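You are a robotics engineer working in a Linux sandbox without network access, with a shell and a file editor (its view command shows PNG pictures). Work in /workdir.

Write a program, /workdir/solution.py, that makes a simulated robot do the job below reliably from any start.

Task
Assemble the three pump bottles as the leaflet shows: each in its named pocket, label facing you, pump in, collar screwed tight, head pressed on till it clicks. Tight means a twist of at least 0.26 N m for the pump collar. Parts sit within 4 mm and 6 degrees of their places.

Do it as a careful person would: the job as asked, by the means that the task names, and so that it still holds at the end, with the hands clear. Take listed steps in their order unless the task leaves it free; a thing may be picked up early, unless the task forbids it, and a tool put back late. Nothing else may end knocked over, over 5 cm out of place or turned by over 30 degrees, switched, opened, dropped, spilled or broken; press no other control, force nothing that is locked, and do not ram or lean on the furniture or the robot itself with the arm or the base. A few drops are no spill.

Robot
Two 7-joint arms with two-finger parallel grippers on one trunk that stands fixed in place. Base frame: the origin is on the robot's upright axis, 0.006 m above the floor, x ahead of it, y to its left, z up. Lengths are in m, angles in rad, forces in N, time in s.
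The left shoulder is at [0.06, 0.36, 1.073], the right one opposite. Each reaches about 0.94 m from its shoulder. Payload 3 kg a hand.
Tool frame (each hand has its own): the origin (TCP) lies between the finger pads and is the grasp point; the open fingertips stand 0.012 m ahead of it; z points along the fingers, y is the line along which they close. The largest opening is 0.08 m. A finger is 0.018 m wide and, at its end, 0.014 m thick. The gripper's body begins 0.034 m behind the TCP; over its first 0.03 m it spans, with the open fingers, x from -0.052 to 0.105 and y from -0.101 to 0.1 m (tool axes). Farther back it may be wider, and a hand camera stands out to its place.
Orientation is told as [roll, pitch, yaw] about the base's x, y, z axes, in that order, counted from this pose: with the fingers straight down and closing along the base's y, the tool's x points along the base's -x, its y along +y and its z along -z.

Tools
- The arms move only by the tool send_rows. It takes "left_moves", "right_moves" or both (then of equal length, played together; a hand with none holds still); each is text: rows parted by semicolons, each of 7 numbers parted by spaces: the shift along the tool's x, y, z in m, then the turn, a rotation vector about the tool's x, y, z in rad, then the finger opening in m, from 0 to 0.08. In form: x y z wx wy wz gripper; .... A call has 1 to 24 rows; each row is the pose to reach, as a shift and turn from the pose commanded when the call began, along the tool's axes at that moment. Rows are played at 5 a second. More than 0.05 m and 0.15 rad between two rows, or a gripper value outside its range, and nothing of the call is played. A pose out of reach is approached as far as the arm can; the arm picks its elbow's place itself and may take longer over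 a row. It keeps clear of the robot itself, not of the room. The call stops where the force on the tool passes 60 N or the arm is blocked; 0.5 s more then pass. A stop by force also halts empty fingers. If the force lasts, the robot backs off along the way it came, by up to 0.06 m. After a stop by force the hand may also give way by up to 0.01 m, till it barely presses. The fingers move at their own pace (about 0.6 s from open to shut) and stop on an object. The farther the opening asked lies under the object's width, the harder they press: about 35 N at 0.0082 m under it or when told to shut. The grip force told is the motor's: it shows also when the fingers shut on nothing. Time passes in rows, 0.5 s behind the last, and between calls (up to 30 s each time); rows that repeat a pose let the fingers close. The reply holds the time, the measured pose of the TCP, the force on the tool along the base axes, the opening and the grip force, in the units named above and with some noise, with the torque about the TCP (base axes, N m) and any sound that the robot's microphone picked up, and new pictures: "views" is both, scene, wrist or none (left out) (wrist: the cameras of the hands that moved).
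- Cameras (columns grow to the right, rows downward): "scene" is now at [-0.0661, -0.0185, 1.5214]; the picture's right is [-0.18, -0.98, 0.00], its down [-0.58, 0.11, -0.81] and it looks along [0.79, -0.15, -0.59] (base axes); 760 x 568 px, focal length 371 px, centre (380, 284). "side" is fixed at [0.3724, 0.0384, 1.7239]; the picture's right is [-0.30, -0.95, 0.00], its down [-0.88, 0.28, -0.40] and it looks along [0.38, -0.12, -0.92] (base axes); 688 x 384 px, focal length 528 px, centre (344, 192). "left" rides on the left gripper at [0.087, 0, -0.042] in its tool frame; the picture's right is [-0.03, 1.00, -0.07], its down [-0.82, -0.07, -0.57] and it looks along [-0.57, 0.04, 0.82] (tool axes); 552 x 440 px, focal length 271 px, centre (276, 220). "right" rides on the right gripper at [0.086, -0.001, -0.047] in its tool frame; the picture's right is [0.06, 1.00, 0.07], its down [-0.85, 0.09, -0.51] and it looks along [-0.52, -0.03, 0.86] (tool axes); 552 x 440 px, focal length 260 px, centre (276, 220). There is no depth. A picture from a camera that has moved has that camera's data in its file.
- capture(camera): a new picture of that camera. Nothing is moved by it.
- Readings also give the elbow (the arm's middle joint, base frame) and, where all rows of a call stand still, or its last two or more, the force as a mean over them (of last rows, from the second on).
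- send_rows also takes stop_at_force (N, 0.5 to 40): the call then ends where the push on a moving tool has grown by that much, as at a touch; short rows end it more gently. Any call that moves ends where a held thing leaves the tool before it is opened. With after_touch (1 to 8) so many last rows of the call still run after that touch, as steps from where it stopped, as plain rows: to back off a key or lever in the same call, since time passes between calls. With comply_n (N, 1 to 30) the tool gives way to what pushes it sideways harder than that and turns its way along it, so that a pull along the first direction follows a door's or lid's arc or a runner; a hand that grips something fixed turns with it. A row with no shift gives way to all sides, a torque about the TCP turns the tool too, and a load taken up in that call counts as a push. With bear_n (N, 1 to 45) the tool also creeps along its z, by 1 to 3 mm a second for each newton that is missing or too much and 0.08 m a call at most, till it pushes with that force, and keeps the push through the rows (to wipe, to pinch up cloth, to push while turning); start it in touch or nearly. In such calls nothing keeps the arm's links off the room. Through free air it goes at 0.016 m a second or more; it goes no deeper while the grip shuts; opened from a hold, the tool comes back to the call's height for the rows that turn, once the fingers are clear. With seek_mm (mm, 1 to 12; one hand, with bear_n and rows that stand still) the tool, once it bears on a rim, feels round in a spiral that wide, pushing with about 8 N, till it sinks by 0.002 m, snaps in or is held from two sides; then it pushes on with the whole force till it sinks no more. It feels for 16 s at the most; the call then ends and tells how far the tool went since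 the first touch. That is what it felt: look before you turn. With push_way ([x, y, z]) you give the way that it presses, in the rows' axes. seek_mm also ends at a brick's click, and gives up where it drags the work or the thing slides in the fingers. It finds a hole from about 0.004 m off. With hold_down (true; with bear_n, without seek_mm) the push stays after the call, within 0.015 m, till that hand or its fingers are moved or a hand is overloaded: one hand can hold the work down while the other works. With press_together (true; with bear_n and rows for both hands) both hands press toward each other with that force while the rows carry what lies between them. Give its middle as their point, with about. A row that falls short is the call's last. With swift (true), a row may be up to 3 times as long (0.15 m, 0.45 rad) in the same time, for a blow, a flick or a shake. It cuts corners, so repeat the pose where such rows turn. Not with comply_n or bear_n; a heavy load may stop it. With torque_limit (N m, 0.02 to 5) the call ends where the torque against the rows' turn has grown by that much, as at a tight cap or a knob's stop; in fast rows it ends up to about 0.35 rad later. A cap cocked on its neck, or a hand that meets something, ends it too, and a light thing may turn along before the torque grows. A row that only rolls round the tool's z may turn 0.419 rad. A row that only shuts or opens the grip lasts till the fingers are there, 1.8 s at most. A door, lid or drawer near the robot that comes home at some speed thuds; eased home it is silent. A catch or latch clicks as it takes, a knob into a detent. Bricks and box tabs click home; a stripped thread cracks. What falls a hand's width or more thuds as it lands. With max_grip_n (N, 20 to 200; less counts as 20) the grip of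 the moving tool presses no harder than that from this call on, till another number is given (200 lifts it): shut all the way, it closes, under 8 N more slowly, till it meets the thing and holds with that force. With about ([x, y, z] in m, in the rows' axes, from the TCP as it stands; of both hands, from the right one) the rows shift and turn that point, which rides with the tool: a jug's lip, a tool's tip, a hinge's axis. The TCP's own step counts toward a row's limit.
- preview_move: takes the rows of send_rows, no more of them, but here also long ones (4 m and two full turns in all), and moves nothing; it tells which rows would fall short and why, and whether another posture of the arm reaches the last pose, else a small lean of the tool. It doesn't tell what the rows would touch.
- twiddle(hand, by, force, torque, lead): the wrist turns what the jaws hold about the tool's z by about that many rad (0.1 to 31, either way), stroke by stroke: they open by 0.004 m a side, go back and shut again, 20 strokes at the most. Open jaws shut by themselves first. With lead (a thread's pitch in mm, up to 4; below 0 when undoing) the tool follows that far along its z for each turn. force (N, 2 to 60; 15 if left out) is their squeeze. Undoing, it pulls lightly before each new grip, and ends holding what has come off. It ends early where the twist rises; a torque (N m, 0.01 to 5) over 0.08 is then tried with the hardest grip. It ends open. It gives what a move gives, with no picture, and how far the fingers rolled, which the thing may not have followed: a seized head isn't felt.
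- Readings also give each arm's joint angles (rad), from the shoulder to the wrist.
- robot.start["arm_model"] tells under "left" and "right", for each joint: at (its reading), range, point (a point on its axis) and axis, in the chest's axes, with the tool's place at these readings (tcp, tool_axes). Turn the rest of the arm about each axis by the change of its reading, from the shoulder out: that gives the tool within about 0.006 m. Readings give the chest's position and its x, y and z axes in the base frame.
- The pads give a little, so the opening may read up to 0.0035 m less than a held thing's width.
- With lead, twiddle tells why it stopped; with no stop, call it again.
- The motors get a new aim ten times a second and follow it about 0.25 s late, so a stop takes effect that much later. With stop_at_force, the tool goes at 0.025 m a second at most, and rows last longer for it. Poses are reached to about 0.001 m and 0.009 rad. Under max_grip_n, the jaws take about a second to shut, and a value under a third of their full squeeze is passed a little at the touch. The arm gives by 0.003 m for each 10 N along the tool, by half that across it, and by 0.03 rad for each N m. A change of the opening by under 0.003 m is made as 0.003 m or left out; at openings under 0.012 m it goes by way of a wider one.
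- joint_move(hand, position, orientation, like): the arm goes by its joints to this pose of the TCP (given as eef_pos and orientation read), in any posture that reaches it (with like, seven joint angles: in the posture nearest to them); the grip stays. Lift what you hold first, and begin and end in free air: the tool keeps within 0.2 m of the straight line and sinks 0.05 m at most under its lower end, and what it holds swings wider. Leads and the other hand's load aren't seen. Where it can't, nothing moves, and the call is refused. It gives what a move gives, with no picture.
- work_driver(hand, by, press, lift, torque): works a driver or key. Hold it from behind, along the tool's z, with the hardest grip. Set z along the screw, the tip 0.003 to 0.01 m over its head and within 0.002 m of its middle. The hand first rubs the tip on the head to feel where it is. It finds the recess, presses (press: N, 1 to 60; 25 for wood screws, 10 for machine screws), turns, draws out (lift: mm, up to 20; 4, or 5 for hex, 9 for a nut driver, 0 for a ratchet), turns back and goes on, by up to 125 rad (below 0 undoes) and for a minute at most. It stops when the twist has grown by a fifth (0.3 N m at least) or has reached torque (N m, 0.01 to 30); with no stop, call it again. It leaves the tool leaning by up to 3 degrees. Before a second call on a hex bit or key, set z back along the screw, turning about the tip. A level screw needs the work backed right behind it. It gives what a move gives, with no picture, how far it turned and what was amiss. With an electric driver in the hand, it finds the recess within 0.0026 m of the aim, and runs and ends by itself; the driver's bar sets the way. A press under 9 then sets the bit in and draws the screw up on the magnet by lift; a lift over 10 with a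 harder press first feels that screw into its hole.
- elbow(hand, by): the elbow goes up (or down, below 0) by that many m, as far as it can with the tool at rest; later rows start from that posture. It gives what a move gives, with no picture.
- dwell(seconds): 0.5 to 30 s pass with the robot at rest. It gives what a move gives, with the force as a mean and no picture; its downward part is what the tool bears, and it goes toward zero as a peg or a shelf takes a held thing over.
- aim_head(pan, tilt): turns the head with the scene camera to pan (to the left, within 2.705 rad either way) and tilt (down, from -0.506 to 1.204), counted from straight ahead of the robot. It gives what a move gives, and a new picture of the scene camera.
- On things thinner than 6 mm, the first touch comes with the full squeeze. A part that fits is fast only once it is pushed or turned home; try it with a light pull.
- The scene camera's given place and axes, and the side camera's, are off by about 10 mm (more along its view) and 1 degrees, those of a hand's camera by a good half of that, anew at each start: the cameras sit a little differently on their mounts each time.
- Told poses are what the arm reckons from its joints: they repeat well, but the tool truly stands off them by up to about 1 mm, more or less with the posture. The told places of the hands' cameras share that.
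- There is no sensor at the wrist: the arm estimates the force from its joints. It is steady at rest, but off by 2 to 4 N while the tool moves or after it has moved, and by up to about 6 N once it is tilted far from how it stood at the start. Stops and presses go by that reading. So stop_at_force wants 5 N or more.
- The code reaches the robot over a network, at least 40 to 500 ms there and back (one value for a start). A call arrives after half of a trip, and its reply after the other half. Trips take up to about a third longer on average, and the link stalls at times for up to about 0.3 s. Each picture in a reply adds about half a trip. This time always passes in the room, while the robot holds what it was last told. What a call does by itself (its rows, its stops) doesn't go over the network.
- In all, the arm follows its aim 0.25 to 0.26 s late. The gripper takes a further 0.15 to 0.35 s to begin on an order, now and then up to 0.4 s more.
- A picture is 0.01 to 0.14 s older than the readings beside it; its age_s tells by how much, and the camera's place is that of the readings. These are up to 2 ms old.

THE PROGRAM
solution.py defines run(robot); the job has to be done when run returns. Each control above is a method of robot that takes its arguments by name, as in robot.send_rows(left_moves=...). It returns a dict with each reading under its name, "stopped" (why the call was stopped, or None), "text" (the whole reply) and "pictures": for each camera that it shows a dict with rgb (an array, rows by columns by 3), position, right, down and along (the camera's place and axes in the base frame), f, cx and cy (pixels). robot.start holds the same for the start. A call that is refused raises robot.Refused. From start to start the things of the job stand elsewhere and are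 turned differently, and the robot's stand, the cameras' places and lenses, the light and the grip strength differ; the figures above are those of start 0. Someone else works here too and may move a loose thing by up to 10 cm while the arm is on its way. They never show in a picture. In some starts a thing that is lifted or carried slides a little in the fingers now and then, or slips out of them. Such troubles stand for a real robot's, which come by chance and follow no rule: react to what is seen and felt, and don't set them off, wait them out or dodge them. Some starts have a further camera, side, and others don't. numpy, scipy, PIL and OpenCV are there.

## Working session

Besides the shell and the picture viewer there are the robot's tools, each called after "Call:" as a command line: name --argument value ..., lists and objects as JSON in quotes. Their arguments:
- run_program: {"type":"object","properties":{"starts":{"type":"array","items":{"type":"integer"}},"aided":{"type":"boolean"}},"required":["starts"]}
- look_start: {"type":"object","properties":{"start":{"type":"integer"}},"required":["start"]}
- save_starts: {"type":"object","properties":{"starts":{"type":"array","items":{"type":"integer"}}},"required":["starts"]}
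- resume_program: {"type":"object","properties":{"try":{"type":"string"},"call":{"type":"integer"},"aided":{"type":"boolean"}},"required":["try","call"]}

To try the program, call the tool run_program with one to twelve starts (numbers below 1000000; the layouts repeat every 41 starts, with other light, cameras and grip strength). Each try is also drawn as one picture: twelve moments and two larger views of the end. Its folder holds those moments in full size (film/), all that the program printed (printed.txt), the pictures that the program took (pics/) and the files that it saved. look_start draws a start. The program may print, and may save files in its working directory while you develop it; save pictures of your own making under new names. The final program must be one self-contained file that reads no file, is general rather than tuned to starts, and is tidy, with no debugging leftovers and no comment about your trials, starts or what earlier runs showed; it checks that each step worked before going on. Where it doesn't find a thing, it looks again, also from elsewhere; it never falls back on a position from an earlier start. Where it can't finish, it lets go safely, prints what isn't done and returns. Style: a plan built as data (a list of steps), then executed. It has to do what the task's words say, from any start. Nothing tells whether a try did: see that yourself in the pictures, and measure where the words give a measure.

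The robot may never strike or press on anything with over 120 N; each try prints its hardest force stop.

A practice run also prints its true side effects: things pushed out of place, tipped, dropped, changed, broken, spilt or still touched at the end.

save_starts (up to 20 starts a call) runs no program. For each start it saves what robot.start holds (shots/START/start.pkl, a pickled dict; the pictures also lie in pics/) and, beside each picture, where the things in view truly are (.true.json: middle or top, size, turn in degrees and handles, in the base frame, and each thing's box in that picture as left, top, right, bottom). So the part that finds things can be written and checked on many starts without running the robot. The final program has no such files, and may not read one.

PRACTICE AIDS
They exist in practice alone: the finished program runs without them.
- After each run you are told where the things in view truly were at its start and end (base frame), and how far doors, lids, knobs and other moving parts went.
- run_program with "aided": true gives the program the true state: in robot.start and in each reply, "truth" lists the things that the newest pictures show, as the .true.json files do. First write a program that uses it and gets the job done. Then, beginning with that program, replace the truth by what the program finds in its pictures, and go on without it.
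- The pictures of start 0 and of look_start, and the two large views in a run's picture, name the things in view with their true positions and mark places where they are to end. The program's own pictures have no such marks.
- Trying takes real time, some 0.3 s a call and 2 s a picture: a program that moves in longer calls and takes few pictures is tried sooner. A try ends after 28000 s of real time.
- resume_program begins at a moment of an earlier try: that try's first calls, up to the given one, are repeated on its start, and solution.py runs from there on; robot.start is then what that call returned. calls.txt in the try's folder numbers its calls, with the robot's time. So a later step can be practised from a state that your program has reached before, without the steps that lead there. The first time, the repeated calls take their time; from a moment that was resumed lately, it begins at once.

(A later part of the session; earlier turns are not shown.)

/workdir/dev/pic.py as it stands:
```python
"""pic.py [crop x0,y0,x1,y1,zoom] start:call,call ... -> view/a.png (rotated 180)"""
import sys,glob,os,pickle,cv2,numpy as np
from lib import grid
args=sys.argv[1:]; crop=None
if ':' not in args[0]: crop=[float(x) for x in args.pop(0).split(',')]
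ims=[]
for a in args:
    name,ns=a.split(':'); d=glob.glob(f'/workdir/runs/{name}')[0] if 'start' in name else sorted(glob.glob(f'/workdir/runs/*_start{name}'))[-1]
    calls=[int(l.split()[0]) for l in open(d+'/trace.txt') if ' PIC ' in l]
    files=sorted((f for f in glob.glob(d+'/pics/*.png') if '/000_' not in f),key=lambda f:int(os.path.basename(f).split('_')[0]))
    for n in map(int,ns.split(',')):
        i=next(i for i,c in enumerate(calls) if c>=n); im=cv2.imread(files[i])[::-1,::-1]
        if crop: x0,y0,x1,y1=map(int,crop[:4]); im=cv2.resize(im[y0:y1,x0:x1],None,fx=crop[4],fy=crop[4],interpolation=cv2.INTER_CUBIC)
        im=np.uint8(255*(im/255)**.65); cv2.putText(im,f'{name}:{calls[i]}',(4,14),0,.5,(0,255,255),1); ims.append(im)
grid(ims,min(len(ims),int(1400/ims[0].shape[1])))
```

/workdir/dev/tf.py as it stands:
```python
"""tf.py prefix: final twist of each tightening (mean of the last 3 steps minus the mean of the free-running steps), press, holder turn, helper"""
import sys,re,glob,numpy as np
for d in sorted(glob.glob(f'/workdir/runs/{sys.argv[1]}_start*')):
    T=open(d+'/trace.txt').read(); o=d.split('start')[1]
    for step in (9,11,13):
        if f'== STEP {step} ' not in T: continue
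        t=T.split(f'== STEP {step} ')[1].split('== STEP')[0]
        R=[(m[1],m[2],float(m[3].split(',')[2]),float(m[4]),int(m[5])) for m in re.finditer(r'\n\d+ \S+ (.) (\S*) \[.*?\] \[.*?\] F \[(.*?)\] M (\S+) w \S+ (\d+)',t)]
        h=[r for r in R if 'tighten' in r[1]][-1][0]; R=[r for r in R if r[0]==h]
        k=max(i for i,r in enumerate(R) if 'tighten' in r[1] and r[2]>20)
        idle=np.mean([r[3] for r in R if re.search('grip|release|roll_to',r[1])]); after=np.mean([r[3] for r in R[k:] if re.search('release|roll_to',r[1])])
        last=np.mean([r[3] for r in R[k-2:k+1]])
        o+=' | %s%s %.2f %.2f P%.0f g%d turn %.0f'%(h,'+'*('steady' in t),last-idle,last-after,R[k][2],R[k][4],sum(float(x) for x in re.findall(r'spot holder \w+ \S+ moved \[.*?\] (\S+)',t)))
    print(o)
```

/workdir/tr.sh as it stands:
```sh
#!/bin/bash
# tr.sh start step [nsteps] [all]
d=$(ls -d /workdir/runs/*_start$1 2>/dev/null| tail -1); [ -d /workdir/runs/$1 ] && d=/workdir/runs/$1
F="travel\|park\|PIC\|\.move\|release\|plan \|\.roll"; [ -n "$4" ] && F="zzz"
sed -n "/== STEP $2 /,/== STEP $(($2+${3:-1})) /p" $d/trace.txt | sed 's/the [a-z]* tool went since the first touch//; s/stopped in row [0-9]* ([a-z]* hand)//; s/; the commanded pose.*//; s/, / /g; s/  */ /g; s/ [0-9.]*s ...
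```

Call:
run_program --starts '[278,287,288,289,290,291,292,293,294,295,296,297]'

```text
start 278: the program ran to its end; ended at 1049 s after 550 calls; force stops 0; side effects: none; picture: runs/055_start278/film.png
truly, at the start (base frame, m): stone bottle holder middle [0.782, 0.061, 0.749], turned 26.0 degrees; brown shampoo bottle middle [0.688, 0.348, 0.793], turned -142.0 degrees; pump with dip tube middle [0.753, -0.118, 0.813], turned 170.0 degrees; green conditioner bottle middle [0.68, 0.509, 0.793], turned -111.0 degrees; pump with dip tube middle [0.768, -0.19, 0.813], turned 148.0 degrees; blue body wash bottle middle [0.774, 0.379, 0.793], turned -100.0 degrees; pump with dip tube middle [0.784, -0.261, 0.813], turned 80.0 degrees; pump collar middle [0.681, -0.143, 0.745], turned -122.0 degrees; pump head middle [0.626, -0.146, 0.747], turned -35.0 degrees; pump collar middle [0.72, -0.204, 0.745], turned -41.0 degrees; pump head middle [0.655, -0.221, 0.747], turned 62.0 degrees; pump collar middle [0.727, -0.258, 0.745], turned 61.0 degrees; pump head middle [0.635, -0.29, 0.747], turned 52.0 degrees; bottle tray middle [0.722, 0.409, 0.739], turned -94.0 degrees; pump tray middle [0.706, -0.203, 0.79], turned -78.0 degrees
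truly, at the end (base frame, m): stone bottle holder middle [0.616, 0.097, 0.749], turned -96.0 degrees; brown shampoo bottle middle [0.625, 0.179, 0.798], turned -96.0 degrees; pump with dip tube middle [0.607, 0.016, 0.819], turned 177.0 degrees; green conditioner bottle middle [0.616, 0.097, 0.798], turned -95.0 degrees; pump with dip tube middle [0.624, 0.179, 0.819], turned 176.0 degrees; blue body wash bottle middle [0.608, 0.016, 0.798], turned -96.0 degrees; pump with dip tube middle [0.616, 0.097, 0.819], turned 115.0 degrees; pump collar middle [0.625, 0.179, 0.851], turned -40.0 degrees; pump head middle [0.612, 0.18, 0.891], turned -95.0 degrees; pump collar middle [0.608, 0.016, 0.851], turned 47.0 degrees; pump head middle [0.604, 0.098, 0.891], turned -97.0 degrees; pump collar middle [0.616, 0.097, 0.851], turned 143.0 degrees; pump head middle [0.595, 0.017, 0.891], turned -96.0 degrees
Trying to stand the middle bottle in its pocket: the green bottle slipped out of the fingers.
Trying to screw the left collar tight: the holder turns along.
The three bottles are assembled.
clock 1048.5 calls 550 cpu 74

start 287: the program ran to its end; ended at 1133 s after 786 calls; force stops 0; side effects: none; picture: runs/055_start287/film.png
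truly, at the start (base frame, m): stone bottle holder middle [0.785, -0.058, 0.75], turned -173.0 degrees; brown shampoo bottle middle [0.772, 0.28, 0.792], turned -132.0 degrees; pump with dip tube middle [0.699, -0.242, 0.812], turned -168.0 degrees; green conditioner bottle middle [0.723, 0.168, 0.792], turned 88.0 degrees; pump with dip tube middle [0.701, -0.312, 0.812], turned 41.0 degrees; blue body wash bottle middle [0.689, 0.291, 0.792], turned 114.0 degrees; pump with dip tube middle [0.703, -0.381, 0.812], turned -120.0 degrees; pump collar middle [0.636, -0.215, 0.746], turned -24.0 degrees; pump head middle [0.559, -0.249, 0.748], turned -59.0 degrees; pump collar middle [0.63, -0.301, 0.746], turned -149.0 degrees; pump head middle [0.563, -0.309, 0.748], turned -138.0 degrees; pump collar middle [0.639, -0.406, 0.746], turned -142.0 degrees; pump head middle [0.573, -0.377, 0.748], turned -50.0 degrees; bottle tray middle [0.741, 0.248, 0.742], turned -73.0 degrees; pump tray middle [0.641, -0.314, 0.789], turned -88.0 degrees
truly, at the end (base frame, m): stone bottle holder middle [0.602, -0.025, 0.75], turned -90.0 degrees; brown shampoo bottle middle [0.602, 0.053, 0.797], turned -88.0 degrees; pump with dip tube middle [0.602, 0.053, 0.817], turned -147.0 degrees; green conditioner bottle middle [0.602, -0.025, 0.797], turned -90.0 degrees; pump with dip tube middle [0.602, -0.103, 0.817], turned 59.0 degrees; blue body wash bottle middle [0.603, -0.103, 0.797], turned -90.0 degrees; pump with dip tube middle [0.602, -0.025, 0.817], turned -84.0 degrees; pump collar middle [0.603, -0.103, 0.847], turned -75.0 degrees; pump head middle [0.59, 0.053, 0.886], turned -90.0 degrees; pump collar middle [0.602, 0.053, 0.847], turned 150.0 degrees; pump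 head middle [0.59, -0.103, 0.886], turned -92.0 degrees; pump collar middle [0.602, -0.025, 0.847], turned 96.0 degrees; pump head middle [0.59, -0.026, 0.886], turned -88.0 degrees; pump tray middle [0.641, -0.314, 0.789], turned -88.0 degrees
The three bottles are assembled.
clock 1133.2 calls 786 cpu 96

start 288: the program ran to its end; ended at 858 s after 458 calls; force stops 0; side effects: none; picture: runs/055_start288/film.png
truly, at the start (base frame, m): stone bottle holder middle [0.823, 0.039, 0.75], turned -158.0 degrees; brown shampoo bottle middle [0.75, 0.302, 0.793], turned 54.0 degrees; pump with dip tube middle [0.781, -0.196, 0.813], turned -52.0 degrees; green conditioner bottle middle [0.73, 0.439, 0.793], turned -168.0 degrees; pump with dip tube middle [0.785, -0.267, 0.813], turned -177.0 degrees; blue body wash bottle middle [0.832, 0.433, 0.793], turned 129.0 degrees; pump with dip tube middle [0.789, -0.338, 0.813], turned -153.0 degrees; pump collar middle [0.729, -0.21, 0.746], turned 161.0 degrees; pump head middle [0.629, -0.204, 0.748], turned -89.0 degrees; pump collar middle [0.705, -0.267, 0.746], turned 128.0 degrees; pump head middle [0.643, -0.29, 0.748], turned -10.0 degrees; pump collar middle [0.719, -0.335, 0.746], turned -145.0 degrees; pump head middle [0.67, -0.359, 0.748], turned -72.0 degrees; bottle tray middle [0.781, 0.396, 0.741], turned -67.0 degrees
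truly, at the end (base frame, m): stone bottle holder middle [0.653, 0.031, 0.75], turned -94.0 degrees; brown shampoo bottle middle [0.659, 0.11, 0.797], turned -94.0 degrees; pump with dip tube middle [0.653, 0.031, 0.818], turned -44.0 degrees; green conditioner bottle middle [0.653, 0.031, 0.797], turned -95.0 degrees; pump with dip tube middle [0.659, 0.111, 0.818], turned -146.0 degrees; blue body wash bottle middle [0.648, -0.048, 0.797], turned -95.0 degrees; pump with dip tube middle [0.648, -0.048, 0.818], turned -135.0 degrees; pump collar middle [0.648, -0.048, 0.849], turned -85.0 degrees; pump head middle [0.647, 0.112, 0.888], turned -94.0 degrees; pump collar middle [0.659, 0.11, 0.849], turned -121.0 degrees; pump head middle [0.636, -0.048, 0.888], turned -93.0 degrees; pump collar middle [0.653, 0.031, 0.849], turned -32.0 degrees; pump head middle [0.641, 0.032, 0.888], turned -93.0 degrees
The three bottles are assembled.
clock 857.5 calls 458 cpu 67

start 289: the program ran to its end; ended at 979 s after 545 calls; force stops 0; side effects: none; picture: runs/055_start289/film.png
truly, at the start (base frame, m): stone bottle holder middle [0.818, -0.008, 0.758], turned -174.0 degrees; brown shampoo bottle middle [0.76, 0.258, 0.8], turned -177.0 degrees; pump with dip tube middle [0.809, -0.289, 0.82], turned 147.0 degrees; green conditioner bottle middle [0.655, 0.345, 0.8], turned -47.0 degrees; pump with dip tube middle [0.795, -0.358, 0.82], turned 86.0 degrees; blue body wash bottle middle [0.688, 0.205, 0.8], turned 150.0 degrees; pump with dip tube middle [0.78, -0.427, 0.82], turned -166.0 degrees; pump collar middle [0.754, -0.295, 0.753], turned 161.0 degrees; pump head middle [0.683, -0.235, 0.756], turned 162.0 degrees; pump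 collar middle [0.727, -0.365, 0.753], turned -99.0 degrees; pump head middle [0.664, -0.345, 0.756], turned 13.0 degrees; pump collar middle [0.701, -0.432, 0.753], turned -144.0 degrees; pump head middle [0.665, -0.408, 0.756], turned -25.0 degrees; bottle tray middle [0.728, 0.273, 0.749], turned -85.0 degrees; pump tray middle [0.735, -0.345, 0.797], turned -102.0 degrees
truly, at the end (base frame, m): stone bottle holder middle [0.663, -0.033, 0.758], turned -92.0 degrees; brown shampoo bottle middle [0.666, 0.047, 0.805], turned -92.0 degrees; pump with dip tube middle [0.664, -0.033, 0.825], turned 179.0 degrees; green conditioner bottle middle [0.664, -0.032, 0.805], turned -92.0 degrees; pump with dip tube middle [0.666, 0.046, 0.825], turned 128.0 degrees; blue body wash bottle middle [0.66, -0.112, 0.805], turned -92.0 degrees; pump with dip tube middle [0.66, -0.112, 0.825], turned -140.0 degrees; pump collar middle [0.664, -0.032, 0.856], turned -156.0 degrees; pump head middle [0.648, -0.112, 0.895], turned -92.0 degrees; pump collar middle [0.666, 0.047, 0.856], turned -55.0 degrees; pump head middle [0.652, -0.032, 0.895], turned -93.0 degrees; pump collar middle [0.66, -0.112, 0.856], turned -118.0 degrees; pump head middle [0.654, 0.046, 0.895], turned -91.0 degrees
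The three bottles are assembled.
clock 979.0 calls 545 cpu 80

start 290: the program ran to its end; ended at 980 s after 556 calls; force stops 0; side effects: none; picture: runs/055_start290/film.png
truly, at the start (base frame, m): stone bottle holder middle [0.783, 0.039, 0.75], turned 75.0 degrees; brown shampoo bottle middle [0.736, 0.389, 0.793], turned 131.0 degrees; pump with dip tube middle [0.761, -0.199, 0.813], turned -4.0 degrees; green conditioner bottle middle [0.843, 0.331, 0.793], turned -47.0 degrees; pump with dip tube middle [0.743, -0.269, 0.813], turned -164.0 degrees; blue body wash bottle middle [0.767, 0.247, 0.793], turned -5.0 degrees; pump with dip tube middle [0.725, -0.338, 0.813], turned -14.0 degrees; pump collar middle [0.694, -0.166, 0.746], turned -159.0 degrees; pump head middle [0.634, -0.192, 0.748], turned -180.0 degrees; pump collar middle [0.687, -0.234, 0.746], turned 79.0 degrees; pump head middle [0.601, -0.218, 0.748], turned -146.0 degrees; pump collar middle [0.671, -0.31, 0.746], turned -85.0 degrees; pump head middle [0.601, -0.281, 0.748], turned 50.0 degrees; pump tray middle [0.683, -0.253, 0.79], turned -105.0 degrees; bottle tray middle [0.785, 0.344, 0.741], turned -86.0 degrees
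truly, at the end (base frame, m): stone bottle holder middle [0.633, 0.061, 0.75], turned -93.0 degrees; brown shampoo bottle middle [0.637, 0.142, 0.798], turned -93.0 degrees; pump with dip tube middle [0.634, 0.062, 0.819], turned 20.0 degrees; green conditioner bottle middle [0.634, 0.062, 0.798], turned -93.0 degrees; pump with dip tube middle [0.637, 0.141, 0.819], turned -105.0 degrees; blue body wash bottle middle [0.629, -0.018, 0.798], turned -93.0 degrees; pump with dip tube middle [0.629, -0.019, 0.819], turned 13.0 degrees; pump collar middle [0.629, -0.018, 0.85], turned -132.0 degrees; pump head middle [0.622, 0.063, 0.889], turned -94.0 degrees; pump collar middle [0.637, 0.142, 0.85], turned 82.0 degrees; pump head middle [0.617, -0.018, 0.889], turned -93.0 degrees; pump collar middle [0.634, 0.062, 0.85], turned -71.0 degrees; pump head middle [0.625, 0.142, 0.889], turned -93.0 degrees
The three bottles are assembled.
clock 979.8 calls 556 cpu 86

start 291: the program ran to its end; ended at 966 s after 593 calls; force stops 0; side effects: none; picture: runs/055_start291/film.png
truly, at the start (base frame, m): stone bottle holder middle [0.78, 0.173, 0.751], turned -169.0 degrees; brown shampoo bottle middle [0.619, 0.542, 0.799], turned 75.0 degrees; pump with dip tube middle [0.776, -0.056, 0.821], turned 109.0 degrees; green conditioner bottle middle [0.734, 0.501, 0.799], turned -21.0 degrees; pump with dip tube middle [0.787, -0.134, 0.821], turned -16.0 degrees; blue body wash bottle middle [0.695, 0.368, 0.799], turned 26.0 degrees; pump with dip tube middle [0.798, -0.212, 0.821], turned -103.0 degrees; pump collar middle [0.7, -0.09, 0.747], turned 81.0 degrees; pump head middle [0.627, -0.053, 0.749], turned -154.0 degrees; pump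 collar middle [0.726, -0.161, 0.747], turned -9.0 degrees; pump head middle [0.627, -0.155, 0.749], turned -131.0 degrees; pump collar middle [0.748, -0.206, 0.747], turned 39.0 degrees; pump head middle [0.662, -0.208, 0.749], turned -41.0 degrees; pump tray middle [0.719, -0.143, 0.795], turned -82.0 degrees
truly, at the end (base frame, m): stone bottle holder middle [0.603, 0.146, 0.751], turned -83.0 degrees; brown shampoo bottle middle [0.593, 0.233, 0.804], turned -83.0 degrees; pump with dip tube middle [0.613, 0.059, 0.827], turned 121.0 degrees; green conditioner bottle middle [0.603, 0.146, 0.804], turned -83.0 degrees; pump with dip tube middle [0.593, 0.233, 0.827], turned 19.0 degrees; blue body wash bottle middle [0.614, 0.059, 0.804], turned -83.0 degrees; pump with dip tube middle [0.603, 0.145, 0.827], turned -79.0 degrees; pump collar middle [0.593, 0.233, 0.861], turned 55.0 degrees; pump head middle [0.579, 0.231, 0.905], turned -84.0 degrees; pump collar middle [0.603, 0.146, 0.861], turned -16.0 degrees; pump head middle [0.589, 0.144, 0.905], turned -84.0 degrees; pump collar middle [0.614, 0.059, 0.861], turned -9.0 degrees; pump head middle [0.6, 0.057, 0.905], turned -84.0 degrees
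The three bottles are assembled.
clock 965.7 calls 593 cpu 85

start 292: the program ran to its end; ended at 922 s after 467 calls; force stops 1, the hardest at 60 N; side effects: none; picture: runs/055_start292/film.png
truly, at the start (base frame, m): stone bottle holder middle [0.833, 0.012, 0.764], turned -32.0 degrees; brown shampoo bottle middle [0.722, 0.217, 0.81], turned -116.0 degrees; pump with dip tube middle [0.822, -0.228, 0.832], turned 63.0 degrees; green conditioner bottle middle [0.716, 0.35, 0.81], turned 0.0 degrees; pump with dip tube middle [0.817, -0.305, 0.832], turned -28.0 degrees; blue body wash bottle middle [0.832, 0.263, 0.81], turned -91.0 degrees; pump with dip tube middle [0.813, -0.382, 0.832], turned 91.0 degrees; pump collar middle [0.75, -0.203, 0.759], turned 132.0 degrees; pump head middle [0.699, -0.206, 0.762], turned -6.0 degrees; pump collar middle [0.766, -0.295, 0.759], turned -118.0 degrees; pump head middle [0.668, -0.277, 0.762], turned 52.0 degrees; pump collar middle [0.761, -0.377, 0.759], turned 41.0 degrees; pump head middle [0.682, -0.351, 0.762], turned 38.0 degrees; pump tray middle [0.751, -0.301, 0.807], turned -93.0 degrees
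truly, at the end (base frame, m): stone bottle holder middle [0.674, -0.012, 0.764], turned -98.0 degrees; brown shampoo bottle middle [0.685, 0.074, 0.815], turned -98.0 degrees; pump with dip tube middle [0.663, -0.097, 0.838], turned 69.0 degrees; green conditioner bottle middle [0.675, -0.011, 0.815], turned -98.0 degrees; pump with dip tube middle [0.685, 0.074, 0.838], turned 5.0 degrees; blue body wash bottle middle [0.663, -0.097, 0.815], turned -98.0 degrees; pump with dip tube middle [0.675, -0.011, 0.838], turned 115.0 degrees; pump collar middle [0.663, -0.097, 0.871], turned -130.0 degrees; pump head middle [0.65, -0.095, 0.914], turned -98.0 degrees; pump collar middle [0.675, -0.011, 0.871], turned -18.0 degrees; pump head middle [0.662, -0.009, 0.914], turned -98.0 degrees; pump collar middle [0.685, 0.074, 0.871], turned 135.0 degrees; pump head middle [0.672, 0.076, 0.914], turned -97.0 degrees
The three bottles are assembled.
clock 921.5 calls 467 cpu 81

start 293: the program ran to its end; ended at 1133 s after 719 calls; force stops 0; side effects: none; picture: runs/055_start293/film.png
truly, at the start (base frame, m): stone bottle holder middle [0.763, 0.184, 0.765], turned 27.0 degrees; brown shampoo bottle middle [0.757, 0.542, 0.809], turned 29.0 degrees; pump with dip tube middle [0.742, 0.015, 0.829], turned -65.0 degrees; green conditioner bottle middle [0.665, 0.524, 0.809], turned 78.0 degrees; pump with dip tube middle [0.769, -0.053, 0.829], turned 30.0 degrees; blue body wash bottle middle [0.704, 0.615, 0.809], turned 154.0 degrees; pump with dip tube middle [0.796, -0.121, 0.829], turned 133.0 degrees; pump collar middle [0.677, 0.008, 0.761], turned -83.0 degrees; pump head middle [0.636, -0.009, 0.763], turned 65.0 degrees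; pump collar middle [0.72, -0.083, 0.761], turned -78.0 degrees; pump head middle [0.628, -0.104, 0.763], turned 159.0 degrees; pump collar middle [0.748, -0.131, 0.761], turned 106.0 degrees; pump head middle [0.69, -0.175, 0.763], turned -19.0 degrees; pump tray middle [0.71, -0.077, 0.806], turned -68.0 degrees; bottle tray middle [0.728, 0.557, 0.755], turned -106.0 degrees
truly, at the end (base frame, m): stone bottle holder middle [0.591, 0.184, 0.765], turned -87.0 degrees; brown shampoo bottle middle [0.587, 0.266, 0.814], turned -88.0 degrees; pump with dip tube middle [0.587, 0.267, 0.835], turned -49.0 degrees; green conditioner bottle middle [0.591, 0.185, 0.814], turned -87.0 degrees; pump with dip tube middle [0.591, 0.184, 0.835], turned 62.0 degrees; blue body wash bottle middle [0.594, 0.102, 0.814], turned -88.0 degrees; pump with dip tube middle [0.594, 0.102, 0.835], turned 144.0 degrees; pump collar middle [0.594, 0.102, 0.867], turned 174.0 degrees; pump head middle [0.579, 0.184, 0.907], turned -87.0 degrees; pump collar middle [0.587, 0.266, 0.867], turned -158.0 degrees; pump head middle [0.582, 0.101, 0.907], turned -84.0 degrees; pump collar middle [0.591, 0.185, 0.867], turned -16.0 degrees; pump head middle [0.574, 0.266, 0.908], turned -88.0 degrees
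Trying to stand the right bottle in its pocket: the label does not face the front.
The three bottles are assembled.
clock 1133.1 calls 719 cpu 102

start 294: the program ran to its end; ended at 881 s after 580 calls; force stops 0; side effects: none; picture: runs/055_start294/film.png
truly, at the start (base frame, m): stone bottle holder middle [0.817, 0.133, 0.75], turned 87.0 degrees; brown shampoo bottle middle [0.731, 0.455, 0.798], turned -34.0 degrees; pump with dip tube middle [0.832, -0.102, 0.821], turned 150.0 degrees; green conditioner bottle middle [0.641, 0.398, 0.798], turned -1.0 degrees; pump with dip tube middle [0.822, -0.181, 0.821], turned 145.0 degrees; blue body wash bottle middle [0.612, 0.543, 0.798], turned -111.0 degrees; pump with dip tube middle [0.812, -0.26, 0.821], turned 119.0 degrees; pump collar middle [0.745, -0.087, 0.746], turned 49.0 degrees; pump head middle [0.675, -0.084, 0.748], turned -177.0 degrees; pump collar middle [0.731, -0.15, 0.746], turned -78.0 degrees; pump head middle [0.665, -0.153, 0.748], turned 149.0 degrees; pump collar middle [0.734, -0.274, 0.746], turned 60.0 degrees; pump head middle [0.664, -0.231, 0.748], turned 13.0 degrees; pump tray middle [0.753, -0.172, 0.795], turned -97.0 degrees
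truly, at the end (base frame, m): stone bottle holder middle [0.635, 0.157, 0.75], turned -86.0 degrees; brown shampoo bottle middle [0.629, 0.246, 0.804], turned -86.0 degrees; pump with dip tube middle [0.642, 0.068, 0.827], turned -177.0 degrees; green conditioner bottle middle [0.635, 0.156, 0.804], turned -86.0 degrees; pump with dip tube middle [0.628, 0.247, 0.827], turned -164.0 degrees; blue body wash bottle middle [0.642, 0.067, 0.804], turned -87.0 degrees; pump with dip tube middle [0.635, 0.156, 0.827], turned 170.0 degrees; pump collar middle [0.635, 0.156, 0.862], turned 37.0 degrees; pump head middle [0.622, 0.155, 0.906], turned -85.0 degrees; pump collar middle [0.629, 0.246, 0.862], turned -107.0 degrees; pump head middle [0.629, 0.066, 0.906], turned -84.0 degrees; pump collar middle [0.642, 0.067, 0.862], turned -10.0 degrees; pump head middle [0.615, 0.246, 0.906], turned -86.0 degrees
The three bottles are assembled.
clock 880.9 calls 580 cpu 94

start 295: the program ran to its end; ended at 1001 s after 602 calls; force stops 0; side effects: none; picture: runs/055_start295/film.png
truly, at the start (base frame, m): stone bottle holder middle [0.779, 0.084, 0.76], turned 166.0 degrees; brown shampoo bottle middle [0.701, 0.414, 0.806], turned -15.0 degrees; pump with dip tube middle [0.781, -0.173, 0.828], turned -179.0 degrees; green conditioner bottle middle [0.637, 0.31, 0.806], turned 102.0 degrees; pump with dip tube middle [0.787, -0.25, 0.828], turned 41.0 degrees; blue body wash bottle middle [0.632, 0.48, 0.806], turned 131.0 degrees; pump with dip tube middle [0.793, -0.328, 0.828], turned 142.0 degrees; pump collar middle [0.712, -0.156, 0.755], turned 76.0 degrees; pump head middle [0.64, -0.178, 0.758], turned 83.0 degrees; pump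 collar middle [0.712, -0.244, 0.755], turned -117.0 degrees; pump head middle [0.633, -0.242, 0.758], turned 110.0 degrees; pump collar middle [0.73, -0.323, 0.755], turned -68.0 degrees; pump head middle [0.672, -0.323, 0.758], turned -145.0 degrees; pump tray middle [0.72, -0.256, 0.803], turned -86.0 degrees; bottle tray middle [0.675, 0.397, 0.75], turned -89.0 degrees
truly, at the end (base frame, m): stone bottle holder middle [0.61, 0.082, 0.76], turned -90.0 degrees; brown shampoo bottle middle [0.611, 0.168, 0.811], turned -90.0 degrees; pump with dip tube middle [0.61, 0.081, 0.834], turned -138.0 degrees; green conditioner bottle middle [0.611, 0.082, 0.811], turned -91.0 degrees; pump with dip tube middle [0.611, 0.168, 0.834], turned 75.0 degrees; blue body wash bottle middle [0.611, -0.004, 0.811], turned -90.0 degrees; pump with dip tube middle [0.611, -0.004, 0.834], turned 158.0 degrees; pump collar middle [0.611, -0.004, 0.867], turned 124.0 degrees; pump head middle [0.597, 0.168, 0.91], turned -91.0 degrees; pump collar middle [0.611, 0.168, 0.867], turned -100.0 degrees; pump head middle [0.597, -0.004, 0.91], turned -91.0 degrees; pump collar middle [0.611, 0.082, 0.867], turned -62.0 degrees; pump head middle [0.597, 0.082, 0.91], turned -92.0 degrees; bottle tray middle [0.675, 0.397, 0.75], turned -89.0 degrees
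The three bottles are assembled.
clock 1001.2 calls 602 cpu 83

start 296: the program ran to its end; ended at 961 s after 551 calls; force stops 0; side effects: none; picture: runs/055_start296/film.png
truly, at the start (base frame, m): stone bottle holder middle [0.792, -0.038, 0.765], turned 174.0 degrees; brown shampoo bottle middle [0.651, 0.277, 0.808], turned -156.0 degrees; pump with dip tube middle [0.789, -0.192, 0.827], turned 111.0 degrees; green conditioner bottle middle [0.718, 0.352, 0.808], turned -116.0 degrees; pump with dip tube middle [0.804, -0.26, 0.827], turned -158.0 degrees; blue body wash bottle middle [0.633, 0.438, 0.808], turned 62.0 degrees; pump with dip tube middle [0.82, -0.329, 0.827], turned 166.0 degrees; pump collar middle [0.723, -0.223, 0.761], turned -166.0 degrees; pump head middle [0.654, -0.217, 0.763], turned -100.0 degrees; pump collar middle [0.744, -0.284, 0.761], turned 44.0 degrees; pump head middle [0.664, -0.295, 0.763], turned 12.0 degrees; pump collar middle [0.747, -0.347, 0.761], turned -69.0 degrees; pump head middle [0.677, -0.361, 0.763], turned -29.0 degrees; bottle tray middle [0.686, 0.367, 0.757], turned -88.0 degrees; pump tray middle [0.745, -0.274, 0.805], turned -77.0 degrees
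truly, at the end (base frame, m): stone bottle holder middle [0.654, 0.038, 0.765], turned -90.0 degrees; brown shampoo bottle middle [0.655, 0.118, 0.812], turned -91.0 degrees; pump with dip tube middle [0.654, 0.038, 0.833], turned 129.0 degrees; green conditioner bottle middle [0.654, 0.038, 0.812], turned -90.0 degrees; pump with dip tube middle [0.655, 0.118, 0.833], turned -122.0 degrees; blue body wash bottle middle [0.654, -0.04, 0.812], turned -90.0 degrees; pump with dip tube middle [0.654, -0.04, 0.833], turned -172.0 degrees; pump collar middle [0.655, 0.118, 0.863], turned -143.0 degrees; pump head middle [0.643, 0.118, 0.902], turned -89.0 degrees; pump collar middle [0.654, -0.04, 0.863], turned 40.0 degrees; pump head middle [0.642, -0.04, 0.902], turned -90.0 degrees; pump collar middle [0.654, 0.038, 0.863], turned -45.0 degrees; pump head middle [0.642, 0.038, 0.902], turned -89.0 degrees; bottle tray middle [0.686, 0.367, 0.757], turned -88.0 degrees
The three bottles are assembled.
clock 960.7 calls 551 cpu 87

start 297: the program ran to its end; ended at 1197 s after 696 calls; force stops 0; side effects: none; picture: runs/055_start297/film.png
truly, at the start (base frame, m): stone bottle holder middle [0.665, 0.071, 0.76], turned -88.0 degrees; brown shampoo bottle middle [0.725, 0.337, 0.802], turned 135.0 degrees; pump with dip tube middle [0.81, -0.182, 0.821], turned 155.0 degrees; green conditioner bottle middle [0.67, 0.518, 0.802], turned -103.0 degrees; pump with dip tube middle [0.821, -0.251, 0.821], turned -150.0 degrees; blue body wash bottle middle [0.757, 0.434, 0.802], turned -44.0 degrees; pump with dip tube middle [0.833, -0.319, 0.821], turned 88.0 degrees; pump collar middle [0.733, -0.19, 0.756], turned 31.0 degrees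; pump head middle [0.687, -0.2, 0.758], turned 142.0 degrees; pump collar middle [0.751, -0.243, 0.756], turned -25.0 degrees; pump head middle [0.701, -0.28, 0.758], turned -172.0 degrees; pump collar middle [0.765, -0.346, 0.756], turned 0.0 degrees; pump head middle [0.693, -0.338, 0.758], turned -63.0 degrees; bottle tray middle [0.738, 0.431, 0.751], turned -76.0 degrees; pump tray middle [0.762, -0.261, 0.799], turned -80.0 degrees
truly, at the end (base frame, m): stone bottle holder middle [0.648, 0.038, 0.76], turned -100.0 degrees; brown shampoo bottle middle [0.662, 0.115, 0.806], turned -101.0 degrees; pump with dip tube middle [0.649, 0.037, 0.827], turned 159.0 degrees; green conditioner bottle middle [0.648, 0.037, 0.806], turned -100.0 degrees; pump with dip tube middle [0.662, 0.115, 0.827], turned -128.0 degrees; blue body wash bottle middle [0.634, -0.039, 0.806], turned -102.0 degrees; pump with dip tube middle [0.634, -0.039, 0.827], turned 95.0 degrees; pump collar middle [0.662, 0.115, 0.857], turned 82.0 degrees; pump head middle [0.622, -0.037, 0.895], turned -101.0 degrees; pump collar middle [0.648, 0.037, 0.857], turned -29.0 degrees; pump head middle [0.637, 0.04, 0.895], turned -102.0 degrees; pump collar middle [0.634, -0.039, 0.857], turned -27.0 degrees; pump head middle [0.65, 0.116, 0.895], turned -99.0 degrees
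Trying to stand the right bottle in its pocket: the blue bottle does not go home.
Trying to stand the right bottle in its pocket: the blue bottle does not go home.
Trying to stand the right bottle in its pocket: the blue bottle does not go home.
Trying to stand the right bottle in its pocket: the blue bottle does not go home.
Trying to stand the right bottle in its pocket: the blue bottle does not go home.
Trying to stand the middle bottle in its pocket: the blue bottle does not go home.
Trying to stand the middle bottle in its pocket: the blue bottle does not go home.
Trying to stand the middle bottle in its pocket: the blue bottle does not go home.
The three bottles are assembled.
clock 1197.2 calls 696 cpu 96
```

```bash
cd /workdir && python dev/tf.py 055; ./tr.sh 297 1 1 | head -20; ./tr.sh 297 2 1 | head -60 | cut -c1-170
```

```text
278 | l+ 0.53 0.53 P32 g33 turn -13 | r 0.41 0.48 P36 g33 turn -13 | r+ 0.48 0.52 P31 g32 turn -0
287 | r 0.56 0.62 P34 g34 turn 0 | r 0.65 0.65 P34 g34 turn -1 | r 0.49 0.54 P32 g34 turn -1
288 | r 0.50 0.50 P40 g59 turn -6 | r 0.52 0.50 P37 g59 turn -2 | r+ 0.54 0.56 P40 g59 turn 0
289 | r 0.52 0.53 P38 g50 turn -0 | r 0.65 0.62 P40 g50 turn -1 | r 0.52 0.54 P39 g50 turn -1
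290 | r 0.51 0.55 P32 g32 turn 0 | r 0.45 0.41 P30 g33 turn 0 | r 0.51 0.56 P33 g32 turn -0
291 | l 0.54 0.53 P38 g53 turn 0 | r 0.53 0.52 P38 g53 turn -0 | r 0.63 0.49 P35 g52 turn 0
292 | r 0.57 0.66 P37 g68 turn -1 | r 0.51 0.60 P39 g68 turn -2 | r 0.52 0.50 P38 g68 turn -3
293 | l 0.49 0.49 P37 g38 turn -2 | r 0.51 0.53 P38 g38 turn -1 | r 0.44 0.47 P37 g38 turn -1
294 | l 0.59 0.58 P36 g60 turn 0 | r 0.54 0.55 P38 g60 turn -0 | r 0.63 0.78 P34 g60 turn -2
295 | r 0.48 0.56 P34 g35 turn 0 | r 0.55 0.57 P33 g32 turn -0 | r 0.44 0.42 P31 g32 turn -0
296 | r 0.57 0.55 P37 g53 turn -0 | r 0.53 0.52 P40 g52 turn -0 | r 0.54 0.53 P39 g52 turn 0
297 | r 0.47 0.56 P38 g52 turn -3 | r 0.51 0.40 P38 g49 turn -1 | r 0.55 0.59 P39 g51 turn -7
== STEP 1 set the holder with its name plates to the front after call 40
42 spot holder True 0.91 moved [-0.4 0. 0. ] 0.0 no truth
44 104.0 l take.reach.feel [0.6623 0.1097 0.7678] [-0.002 -0.002 0.028] F [0.0 -0.8 0.8] M -0.01 w 0.048 0
45 105.8 l bring.take.grip [0.6622 0.1098 0.768] [-0.002 -0.003 0.028] F [0.3 -1.2 1.0] M -0.01 w 0.0284 52
48 110.7 l put.lower.feel [0.6601 0.0697 0.7681] [0.0 -0.006 -0.002] F [-2.3 -1.3 -7.0] M 0.07 w 0.0284 52 TOUCH
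51 spot holder True 0.77 moved [0.5 0.3 0. ] -0.1 no truth
54 spot holder True 0.90 moved [0.1 0.3 0. ] -0.0 no truth
 plates [3.2 0. ] ('brown' 'green' 'blue')
== STEP 2 stand the right bottle in its pocket after call 54
== STEP 2 stand the right bottle in its pocket after call 54
56 spot blue bottle True 0.71 moved [-0.2 0.2 0. ] -5.2 no truth
58 124.4 l take.reach.feel [0.7563 0.4341 0.8568] [-0.002 -0.002 0.182] F [-1.8 -0.3 -0.5] M 0.08 w 0.0449 0
59 126.1 l bring.take.grip [0.7562 0.4347 0.8567] [-0.002 -0.002 0.182] F [-0.1 0.0 -2.0] M 0.01 w 0.0246 52
62 inhand blue bottle 0.53 [ 4. 1.1 -1.6] [-0. -0. -0.] no truth
62 spot holder True 0.90 moved [0.5 0.2 0. ] 0.1 no truth
66 137.9 l put.lower.feel [0.6643 -0.0499 0.8848] [0.002 -0.007 -0.532] F [1.3 0.5 0.0] M 0.01 w 0.0244 52 TOUCH
67 155.2 l put.lower.seek [0.6645 -0.049 0.8849] [0.002 -0.007 -0.529] F [-4.3 -1.1 7.6] M 0.13 w 0.0244 52 : [0.0007 0.0009 0.0]
69 157.7 l put.lower.feel [0.6615 -0.0511 0.8847] [-0.002 0.004 -0.528] F [-0.3 0.7 -1.9] M 0.06 w 0.0244 52 TOUCH
71 160.4 l put.lower.feel [0.6652 -0.0468 0.8847] [0.004 -0.003 -0.529] F [-0.8 0.3 0.8] M 0.0 w 0.0244 52 TOUCH
73 163.1 l put.lower.feel [0.6668 -0.0515 0.8849] [-0.003 0.0 -0.529] F [-1.4 0.4 0.1] M -0.02 w 0.0244 52 TOUCH
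75 165.8 l put.lower.feel [0.6616 -0.0482 0.8845] [-0.005 0.0 -0.529] F [-0.6 1.1 -0.4] M 0.1 w 0.0244 52 TOUCH
!! Trying to stand the right bottle in its pocket: the blue bottle does not go home.
76 169.2 l back_off.feel [0.6606 -0.0472 0.9541] [-0.003 0.0 -0.529] F [-2.5 -0.6 0.3] M 0.06 w 0.0244 52
78 inhand blue bottle 0.49 [-0. 0.6 -1. ] [-0. -0. -0.] no truth
78 spot holder True 0.92 moved [-1.6 0.4 0. ] -0.4 no truth
81 175.1 l put.lower.feel [0.6618 -0.0503 0.8845] [0.0 -0.007 -0.539] F [-2.7 0.3 0.0] M 0.0 w 0.0244 52 TOUCH
82 192.4 l put.lower.seek [0.6604 -0.0498 0.8842] [-0.003 -0.01 -0.534] F [-0.3 0.0 5.6] M 0.07 w 0.0244 52 : [-0.0015 0.0002 -0.0001]
84 194.9 l put.lower.feel [0.6598 -0.0526 0.8844] [-0.002 -0.002 -0.543] F [-1.0 -2.9 -0.9] M 0.07 w 0.0244 52 TOUCH
86 197.6 l put.lower.feel [0.6625 -0.0467 0.8844] [-0.002 -0.002 -0.543] F [0.5 -0.4 -0.3] M 0.1 w 0.0244 51 TOUCH
88 200.2 l put.lower.feel [0.664 -0.051 0.8843] [-0.002 -0.002 -0.534] F [1.0 -0.1 -0.2] M 0.04 w 0.0244 52 TOUCH
90 202.9 l put.lower.feel [0.6579 -0.0471 0.8843] [-0.002 -0.002 -0.534] F [-1.1 -0.8 1.0] M 0.14 w 0.0244 52 TOUCH
!! Trying to stand the right bottle in its pocket: the blue bottle does not go home.
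91 206.3 l back_off.feel [0.6578 -0.0469 0.954] [-0.002 -0.002 -0.534] F [-2.8 -1.5 -0.9] M -0.04 w 0.0244 52
93 inhand blue bottle 0.48 [ 0. 0.1 -0.2] [-0. -0. 0.] no truth
93 spot holder True 0.90 moved [-1.5 0.9 0. ] -0.4 no truth
96 212.1 l put.lower.feel [0.6599 -0.0491 0.8845] [0.0 0.0 -0.545] F [0.0 0.0 -0.7] M 0.13 w 0.0244 52 TOUCH
97 229.5 l put.lower.seek [0.6583 -0.0487 0.8843] [0.0 0.0 -0.546] F [-1.7 -0.3 4.9] M -0.1 w 0.0244 52 : [-0.0011 0.0007 0.0]
99 232.1 l put.lower.feel [0.6579 -0.0522 0.8843] [0.0 0.0 -0.546] F [-1.5 -1.0 1.1] M -0.02 w 0.0244 52 TOUCH
101 234.7 l put.lower.feel [0.6599 -0.0453 0.8844] [0.0 0.0 -0.546] F [-2.4 0.2 0.3] M 0.03 w 0.0244 52 TOUCH
103 237.4 l put.lower.feel [0.6626 -0.051 0.8845] [-0.003 -0.007 -0.545] F [-1.9 -0.7 -1.2] M 0.03 w 0.0244 52 TOUCH
105 240.0 l put.lower.feel [0.6569 -0.0473 0.8843] [-0.002 0.003 -0.545] F [-3.6 1.3 0.5] M 0.08 w 0.0244 52 TOUCH
!! Trying to stand the right bottle in its pocket: the blue bottle does not go home.
106 243.5 l back_off.feel [0.656 -0.0464 0.9549] [-0.002 0.005 -0.545] F [-0.5 0.6 -3.7] M 0.05 w 0.0244 52
108 inhand blue bottle 0.45 [ 0. -0.2 0.1] [ 0. -0. -0.] no truth
108 spot holder True 0.90 moved [-1.9 1. 0. ] -0.6 no truth
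110 248.6 l put.lower.feel [0.6574 -0.0487 0.8844] [-0.007 -0.009 -0.553] F [-1.3 0.0 -1.6] M 0.12 w 0.0244 52 TOUCH
111 265.9 l put.lower.seek [0.6573 -0.0473 0.8843] [-0.004 -0.009 -0.553] F [-2.2 -0.4 3.6] M 0.1 w 0.0244 52 : [0.0007 0.001 0.0002]
113 268.4 l put.lower.feel [0.6553 -0.05 0.8844] [0.0 0.003 -0.553] F [-1.5 0.8 -0.4] M 0.0 w 0.0244 52 TOUCH
115 271.0 l put.lower.feel [0.6574 -0.045 0.8843] [0.001 0.003 -0.553] F [-1.2 0.9 -1.7] M 0.03 w 0.0244 52 TOUCH
117 273.6 l put.lower.feel [0.6586 -0.0486 0.8846] [-0.005 -0.002 -0.562] F [-2.5 -0.2 0.3] M 0.0 w 0.0244 52 TOUCH
119 276.3 l put.lower.feel [0.6543 -0.0464 0.8845] [-0.007 0.0 -0.553] F [-1.0 -0.4 -0.4] M 0.14 w 0.0244 53 TOUCH
!! Trying to stand the right bottle in its pocket: the blue bottle does not go home.
120 279.8 l back_off.feel [0.6537 -0.0471 0.954] [-0.007 0.0 -0.553] F [-0.8 0.5 -1.0] M 0.06 w 0.0244 52
122 inhand blue bottle 0.46 [0. 0.2 1.5] [ 0. 0. -0.] no truth
122 spot holder True 0.92 moved [-1.5 1.1 0. ] -0.6 no truth
124 284.7 l put.lower.feel [0.6539 -0.0465 0.8843] [-0.002 -0.003 -0.569] F [-0.8 1.0 0.5] M 0.09 w 0.0244 52 TOUCH
125 302.0 l put.lower.seek [0.6551 -0.0456 0.8845] [-0.002 -0.009 -0.559] F [-1.3 -1.8 4.2] M 0.1 w 0.0244 52 : [0.0009 0.0013 0.0]
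127 304.5 l put.lower.feel [0.6524 -0.0487 0.8844] [0.0 0.0 -0.578] F [-0.3 -0.6 0.1] M 0.13 w 0.0244 52 TOUCH
129 307.2 l put.lower.feel [0.6566 -0.0446 0.8846] [0.0 0.002 -0.569] F [-1.2 -2.3 -1.1] M -0.01 w 0.0244 52 TOUCH
131 309.7 l put.lower.feel [0.6562 -0.0484 0.8845] [0.001 0.002 -0.569] F [-0.9 -1.6 1.0] M 0.06 w 0.0244 52 TOUCH
133 312.3 l put.lower.feel [0.6509 -0.0446 0.8844] [0.0 0.002 -0.569] F [0.1 0.1 0.2] M 0.08 w 0.0244 52 TOUCH
!! Trying to stand the right bottle in its pocket: the blue bottle does not go home.
134 315.8 l back_off.feel [0.6506 -0.0445 0.9543] [0.0 0.002 -0.569] F [-1.5 -1.1 -1.9] M 0.07 w 0.0244 52
== STEP 3 stand the middle bottle in its pocket after call 134
== STEP 2 stand the right bottle in its pocket after call 205
207 spot holder True 0.78 moved [-0.2 -0.1 0. ] -0.1 no truth
 label blue bottle [1.3 0. 0. 0. ]
== STEP 4 stand the left bottle in its pocket after call 207
209 spot brown bottle True 0.70 moved [-0.5 -0.6 0. ] -1.5 no truth
```

```bash
cd /workdir && ./tr.sh 297 3 1 | grep -v "lower.feel" | head -32 | cut -c1-170; grep -n "label blue\|spot blue" runs/055_start297/trace.txt | head -5; cat dev/rp.py | head -60; cd dev; python pic.py 297:56,62,78,122
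```

```text
== STEP 3 stand the middle bottle in its pocket after call 134
136 inhand blue bottle 0.45 [-0. 0.2 -1.4] [ 0. -0. 0.] no truth
136 spot holder True 0.91 moved [-1.9 1.2 0. ] -0.5 no truth
139 337.9 l put.lower.seek [0.652 -0.0447 0.8846] [-0.004 -0.007 -0.569] F [-3.5 0.4 5.3] M 0.15 w 0.0244 52 : [0.0001 0.001 0.0]
!! Trying to stand the middle bottle in its pocket: the blue bottle does not go home.
148 351.8 l back_off.feel [0.648 -0.0436 0.954] [-0.005 -0.002 -0.579] F [-3.3 0.3 -3.9] M 0.18 w 0.0244 52
150 inhand blue bottle 0.45 [ 0. -0.1 5.1] [ 0. -0. -0.] no truth
150 spot holder True 0.89 moved [-1.4 0.9 0. ] -0.4 no truth
152 inhand blue bottle 0.49 [ 0. -0. -0.7] [ 0. -0. -0.] no truth
152 spot holder True 0.90 moved [ 0. -0.2 0. ] 0.0 no truth
155 376.1 l put.lower.seek [0.6503 -0.044 0.8893] [-0.002 -0.001 -0.586] F [-3.0 -1.2 4.6] M 0.21 w 0.0242 52 : [0.0004 0.0012 -0.0001]
!! Trying to stand the middle bottle in its pocket: the blue bottle does not go home.
164 390.1 l back_off.feel [0.6466 -0.0421 0.959] [-0.002 0.0 -0.578] F [-1.3 -2.5 -2.1] M -0.01 w 0.0242 52
166 inhand blue bottle 0.47 [-0. -0.1 -0.5] [ 0. -0. 0.] no truth
166 spot holder True 0.91 moved [-1.8 1.4 0. ] -0.6 no truth
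170 412.9 l put.lower.seek [0.6455 -0.0438 0.8887] [-0.007 -0.009 -0.599] F [-0.6 0.8 4.1] M 0.08 w 0.0242 52 : [-0.0016 -0.0001 -0.0001]
!! Trying to stand the middle bottle in its pocket: the blue bottle does not go home.
179 427.2 l back_off.feel [0.6446 -0.0411 0.9584] [0.0 0.0 -0.588] F [1.1 -2.2 -1.2] M 0.2 w 0.0242 52
181 inhand blue bottle 0.56 [-0.1 -0.7 -0.6] [ 0.1 -1.6 -16.6] no truth
181 spot holder True 0.91 moved [-2.1 1.2 0. ] -0.5 no truth
183 inhand blue bottle 0.58 [-0. 0.1 0.4] [-0. 0. -0.] no truth
183 spot holder True 0.89 moved [0. 0.2 0. ] -0.0 no truth
187 spot holder True 0.80 moved [ 1.9 -2.3 0. ] -1.1 no truth
 axis blue bottle 0.73 [-0. 0.1 0.1] -0.4 no truth
190 spot green bottle True 0.70 moved [0.2 0.1 0. ] 0.3 no truth
192 447.3 l take.reach.feel [0.6692 0.5177 0.8561] [0.002 -0.003 0.05] F [0.3 -0.8 0.0] M 0.17 w 0.0452 0
193 449.1 l bring.take.grip [0.6693 0.5176 0.856] [0.003 0.005 0.051] F [-0.6 -0.5 0.3] M 0.15 w 0.0241 52
196 inhand green bottle 0.53 [ 0. -1.2 -0.3] [-0. 0. 0.] no truth
196 spot holder True 0.81 moved [ 0.3 -0.1 0. ] -0.3 no truth
202 spot holder True 0.75 moved [ 0.5 -0.6 0. ] -0.0 no truth
 axis green bottle 0.69 [-0. -0.1 0.2] -0.8 no truth
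205 spot holder True 0.78 moved [-0.3 0.4 0. ] -0.0 no truth
49:   label blue bottle [ 0.   0.  -0.5  3.9]
75:   spot blue bottle True 0.71 moved [-0.2  0.2  0. ] -5.2 no truth 0.1s
270:   label blue bottle [1.3 0.  0.  0. ]
361:   spot blue bottle True 0.72 moved [-0.1  0.3  0. ] 0.0 no truth 0.0s
665:   spot blue bottle True 0.72 moved [0.4 0.1 0. ] 0.0 no truth 0.0s
"""replay a run offline with the run's own solution.py; snapshots at each picture"""
import sys,pickle,glob,types,copy,os,io,numpy as np,cv2
from lib import overlay,grid,load
class End(BaseException): pass
class Fake:
    class Refused(Exception): pass
    def __init__(s,d,upto): 
        s.d=d; s.start,s.log=pickle.load(open(d+'/log.pkl','rb')); s.i=0; s.n=0; s.upto=upto; s.files=iter(sorted((f for f in glob.glob(d+'/pics/*.png') if '/000_' not in f),key=lambda f:int(os.path.basename(f).split('_')[0])))
    def __getattr__(s,name):
        if name.startswith('__'): raise AttributeError(name)
        def call(**k):
            if s.hook: s.hook(s.n)
            if s.n>=s.upto or s.i>=len(s.log): raise End()
            nm,r=s.log[s.i]; s.i+=1
            assert nm==name,(s.n,nm,name)
            if isinstance(r,str): raise s.Refused(r)
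            s.n+=1
            for c,p in r['pictures'].items(): p['file']=next(s.files); p['rgb']=cv2.imread(p['file'])[...,::-1].copy()
            return r
        return call
def folder(n): return glob.glob(f'/workdir/runs/{n}')[0] if 'start' in n else sorted(glob.glob(f'/workdir/runs/*_start{n}'))[-1]
def snaps(name):
    """{call number: (things, view data)} as the program believed just after using that picture"""
    d=folder(name); fn=d+'/snaps.pkl'
    if os.path.exists(fn): return d,pickle.load(open(fn,'rb'))
    S=types.ModuleType('R'); sys.modules['R']=S; S._REPLAY=1
    exec(compile(open(d+'/solution.py').read(),d+'/solution.py','exec'),S.__dict__); S._T.f=io.StringIO(); S._print=lambda *a,**k:0
    R=Fake(d,1e9); out={}; last={}
    init=S.View.__init__
    def vi(v,arm,p): init(v,arm,p); last[R.n]=(arm,p,arm.width)
    S.View.__init__=vi
    def hook(n):
        if n in last and n not in out:
            arm,p,w=last[n]; B=S._T.job.bench
            out[n]=dict(things=[(t.name,t.pose.copy(),t.scale,t.rests_on and t.rests_on.name,t.lost) for t in B.things],table=B.table,side=arm.side,pic={a:b for a,b in p.items() if a!='rgb'},width=w,told=arm.told_mount,err=arm.mount_error,balance=arm.balance,held=arm.held and arm.held.name,truth=S._T.truth,tool=arm.pose,room=B.room,backdrop=B.backdrop)
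    R.hook=hook
    try: S.run(R)
    except End: pass
    except Exception as e: print('replay ended:',repr(e))
    hook(R.n); pickle.dump(out,open(fn,'wb')); return d,out
def scene(S,d,n,s):
    from lib import FakeArm
    a=FakeArm(S,s['side'],s['told']); a.mount_error=s['err']; a.balance=s['balance']; a.width=s['width']; a.pose=s['tool']
    rgb=cv2.imread(s['pic']['file'])[...,::-1].copy(); v=S.View(a,{**s['pic'],'rgb':rgb}); v.rgb=rgb
    B=S.Bench(); sh={'holder':S.HOLDER,'pump':S.PUMP,'collar':S.COLLAR,'head':S.HEAD,'tray':S.PUMP_TRAY}
    B.things=[S.Thing(nm,sh.get(nm.split()[-1]) or S.BOTTLES[nm.split()[0]],p.copy(),k,lost=l) for nm,p,k,r,l in s['things']]
    for t,x in zip(B.things,s['things']): t.rests_on=x[3] and B.named(x[3])
    if B.things: B.holder=B.things[0]; B.scale=B.holder.scale
    B.tray=next((t for t in B.things if t.kind=='tray'),None); B.table=s['table']; B.room=s['room']; B.backdrop=s['backdrop']; a.held=s['held'] and B.named(s['held'])
    return B,v
if __name__=='__main__':
    S=load(); ims=[]
    for arg in sys.argv[1:]:
        name,ns=arg.split(':'); d,sn=snaps(name)
        for n in map(int,ns.split(',')):
            B,v=scene(S,d,n,sn[n]); im=v.rgb[...,::-1].copy()
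            for t in B.things:
                if not t.lost: im[v.cells(v.project(v.edges(t,B.things)['point']))]=(255,0,255)
            cv2.putText(im,f'{name}:{n}',(4,430),0,.5,(0,255,255),1); ims.append(im)
    grid(ims,min(3,len(ims)))
```

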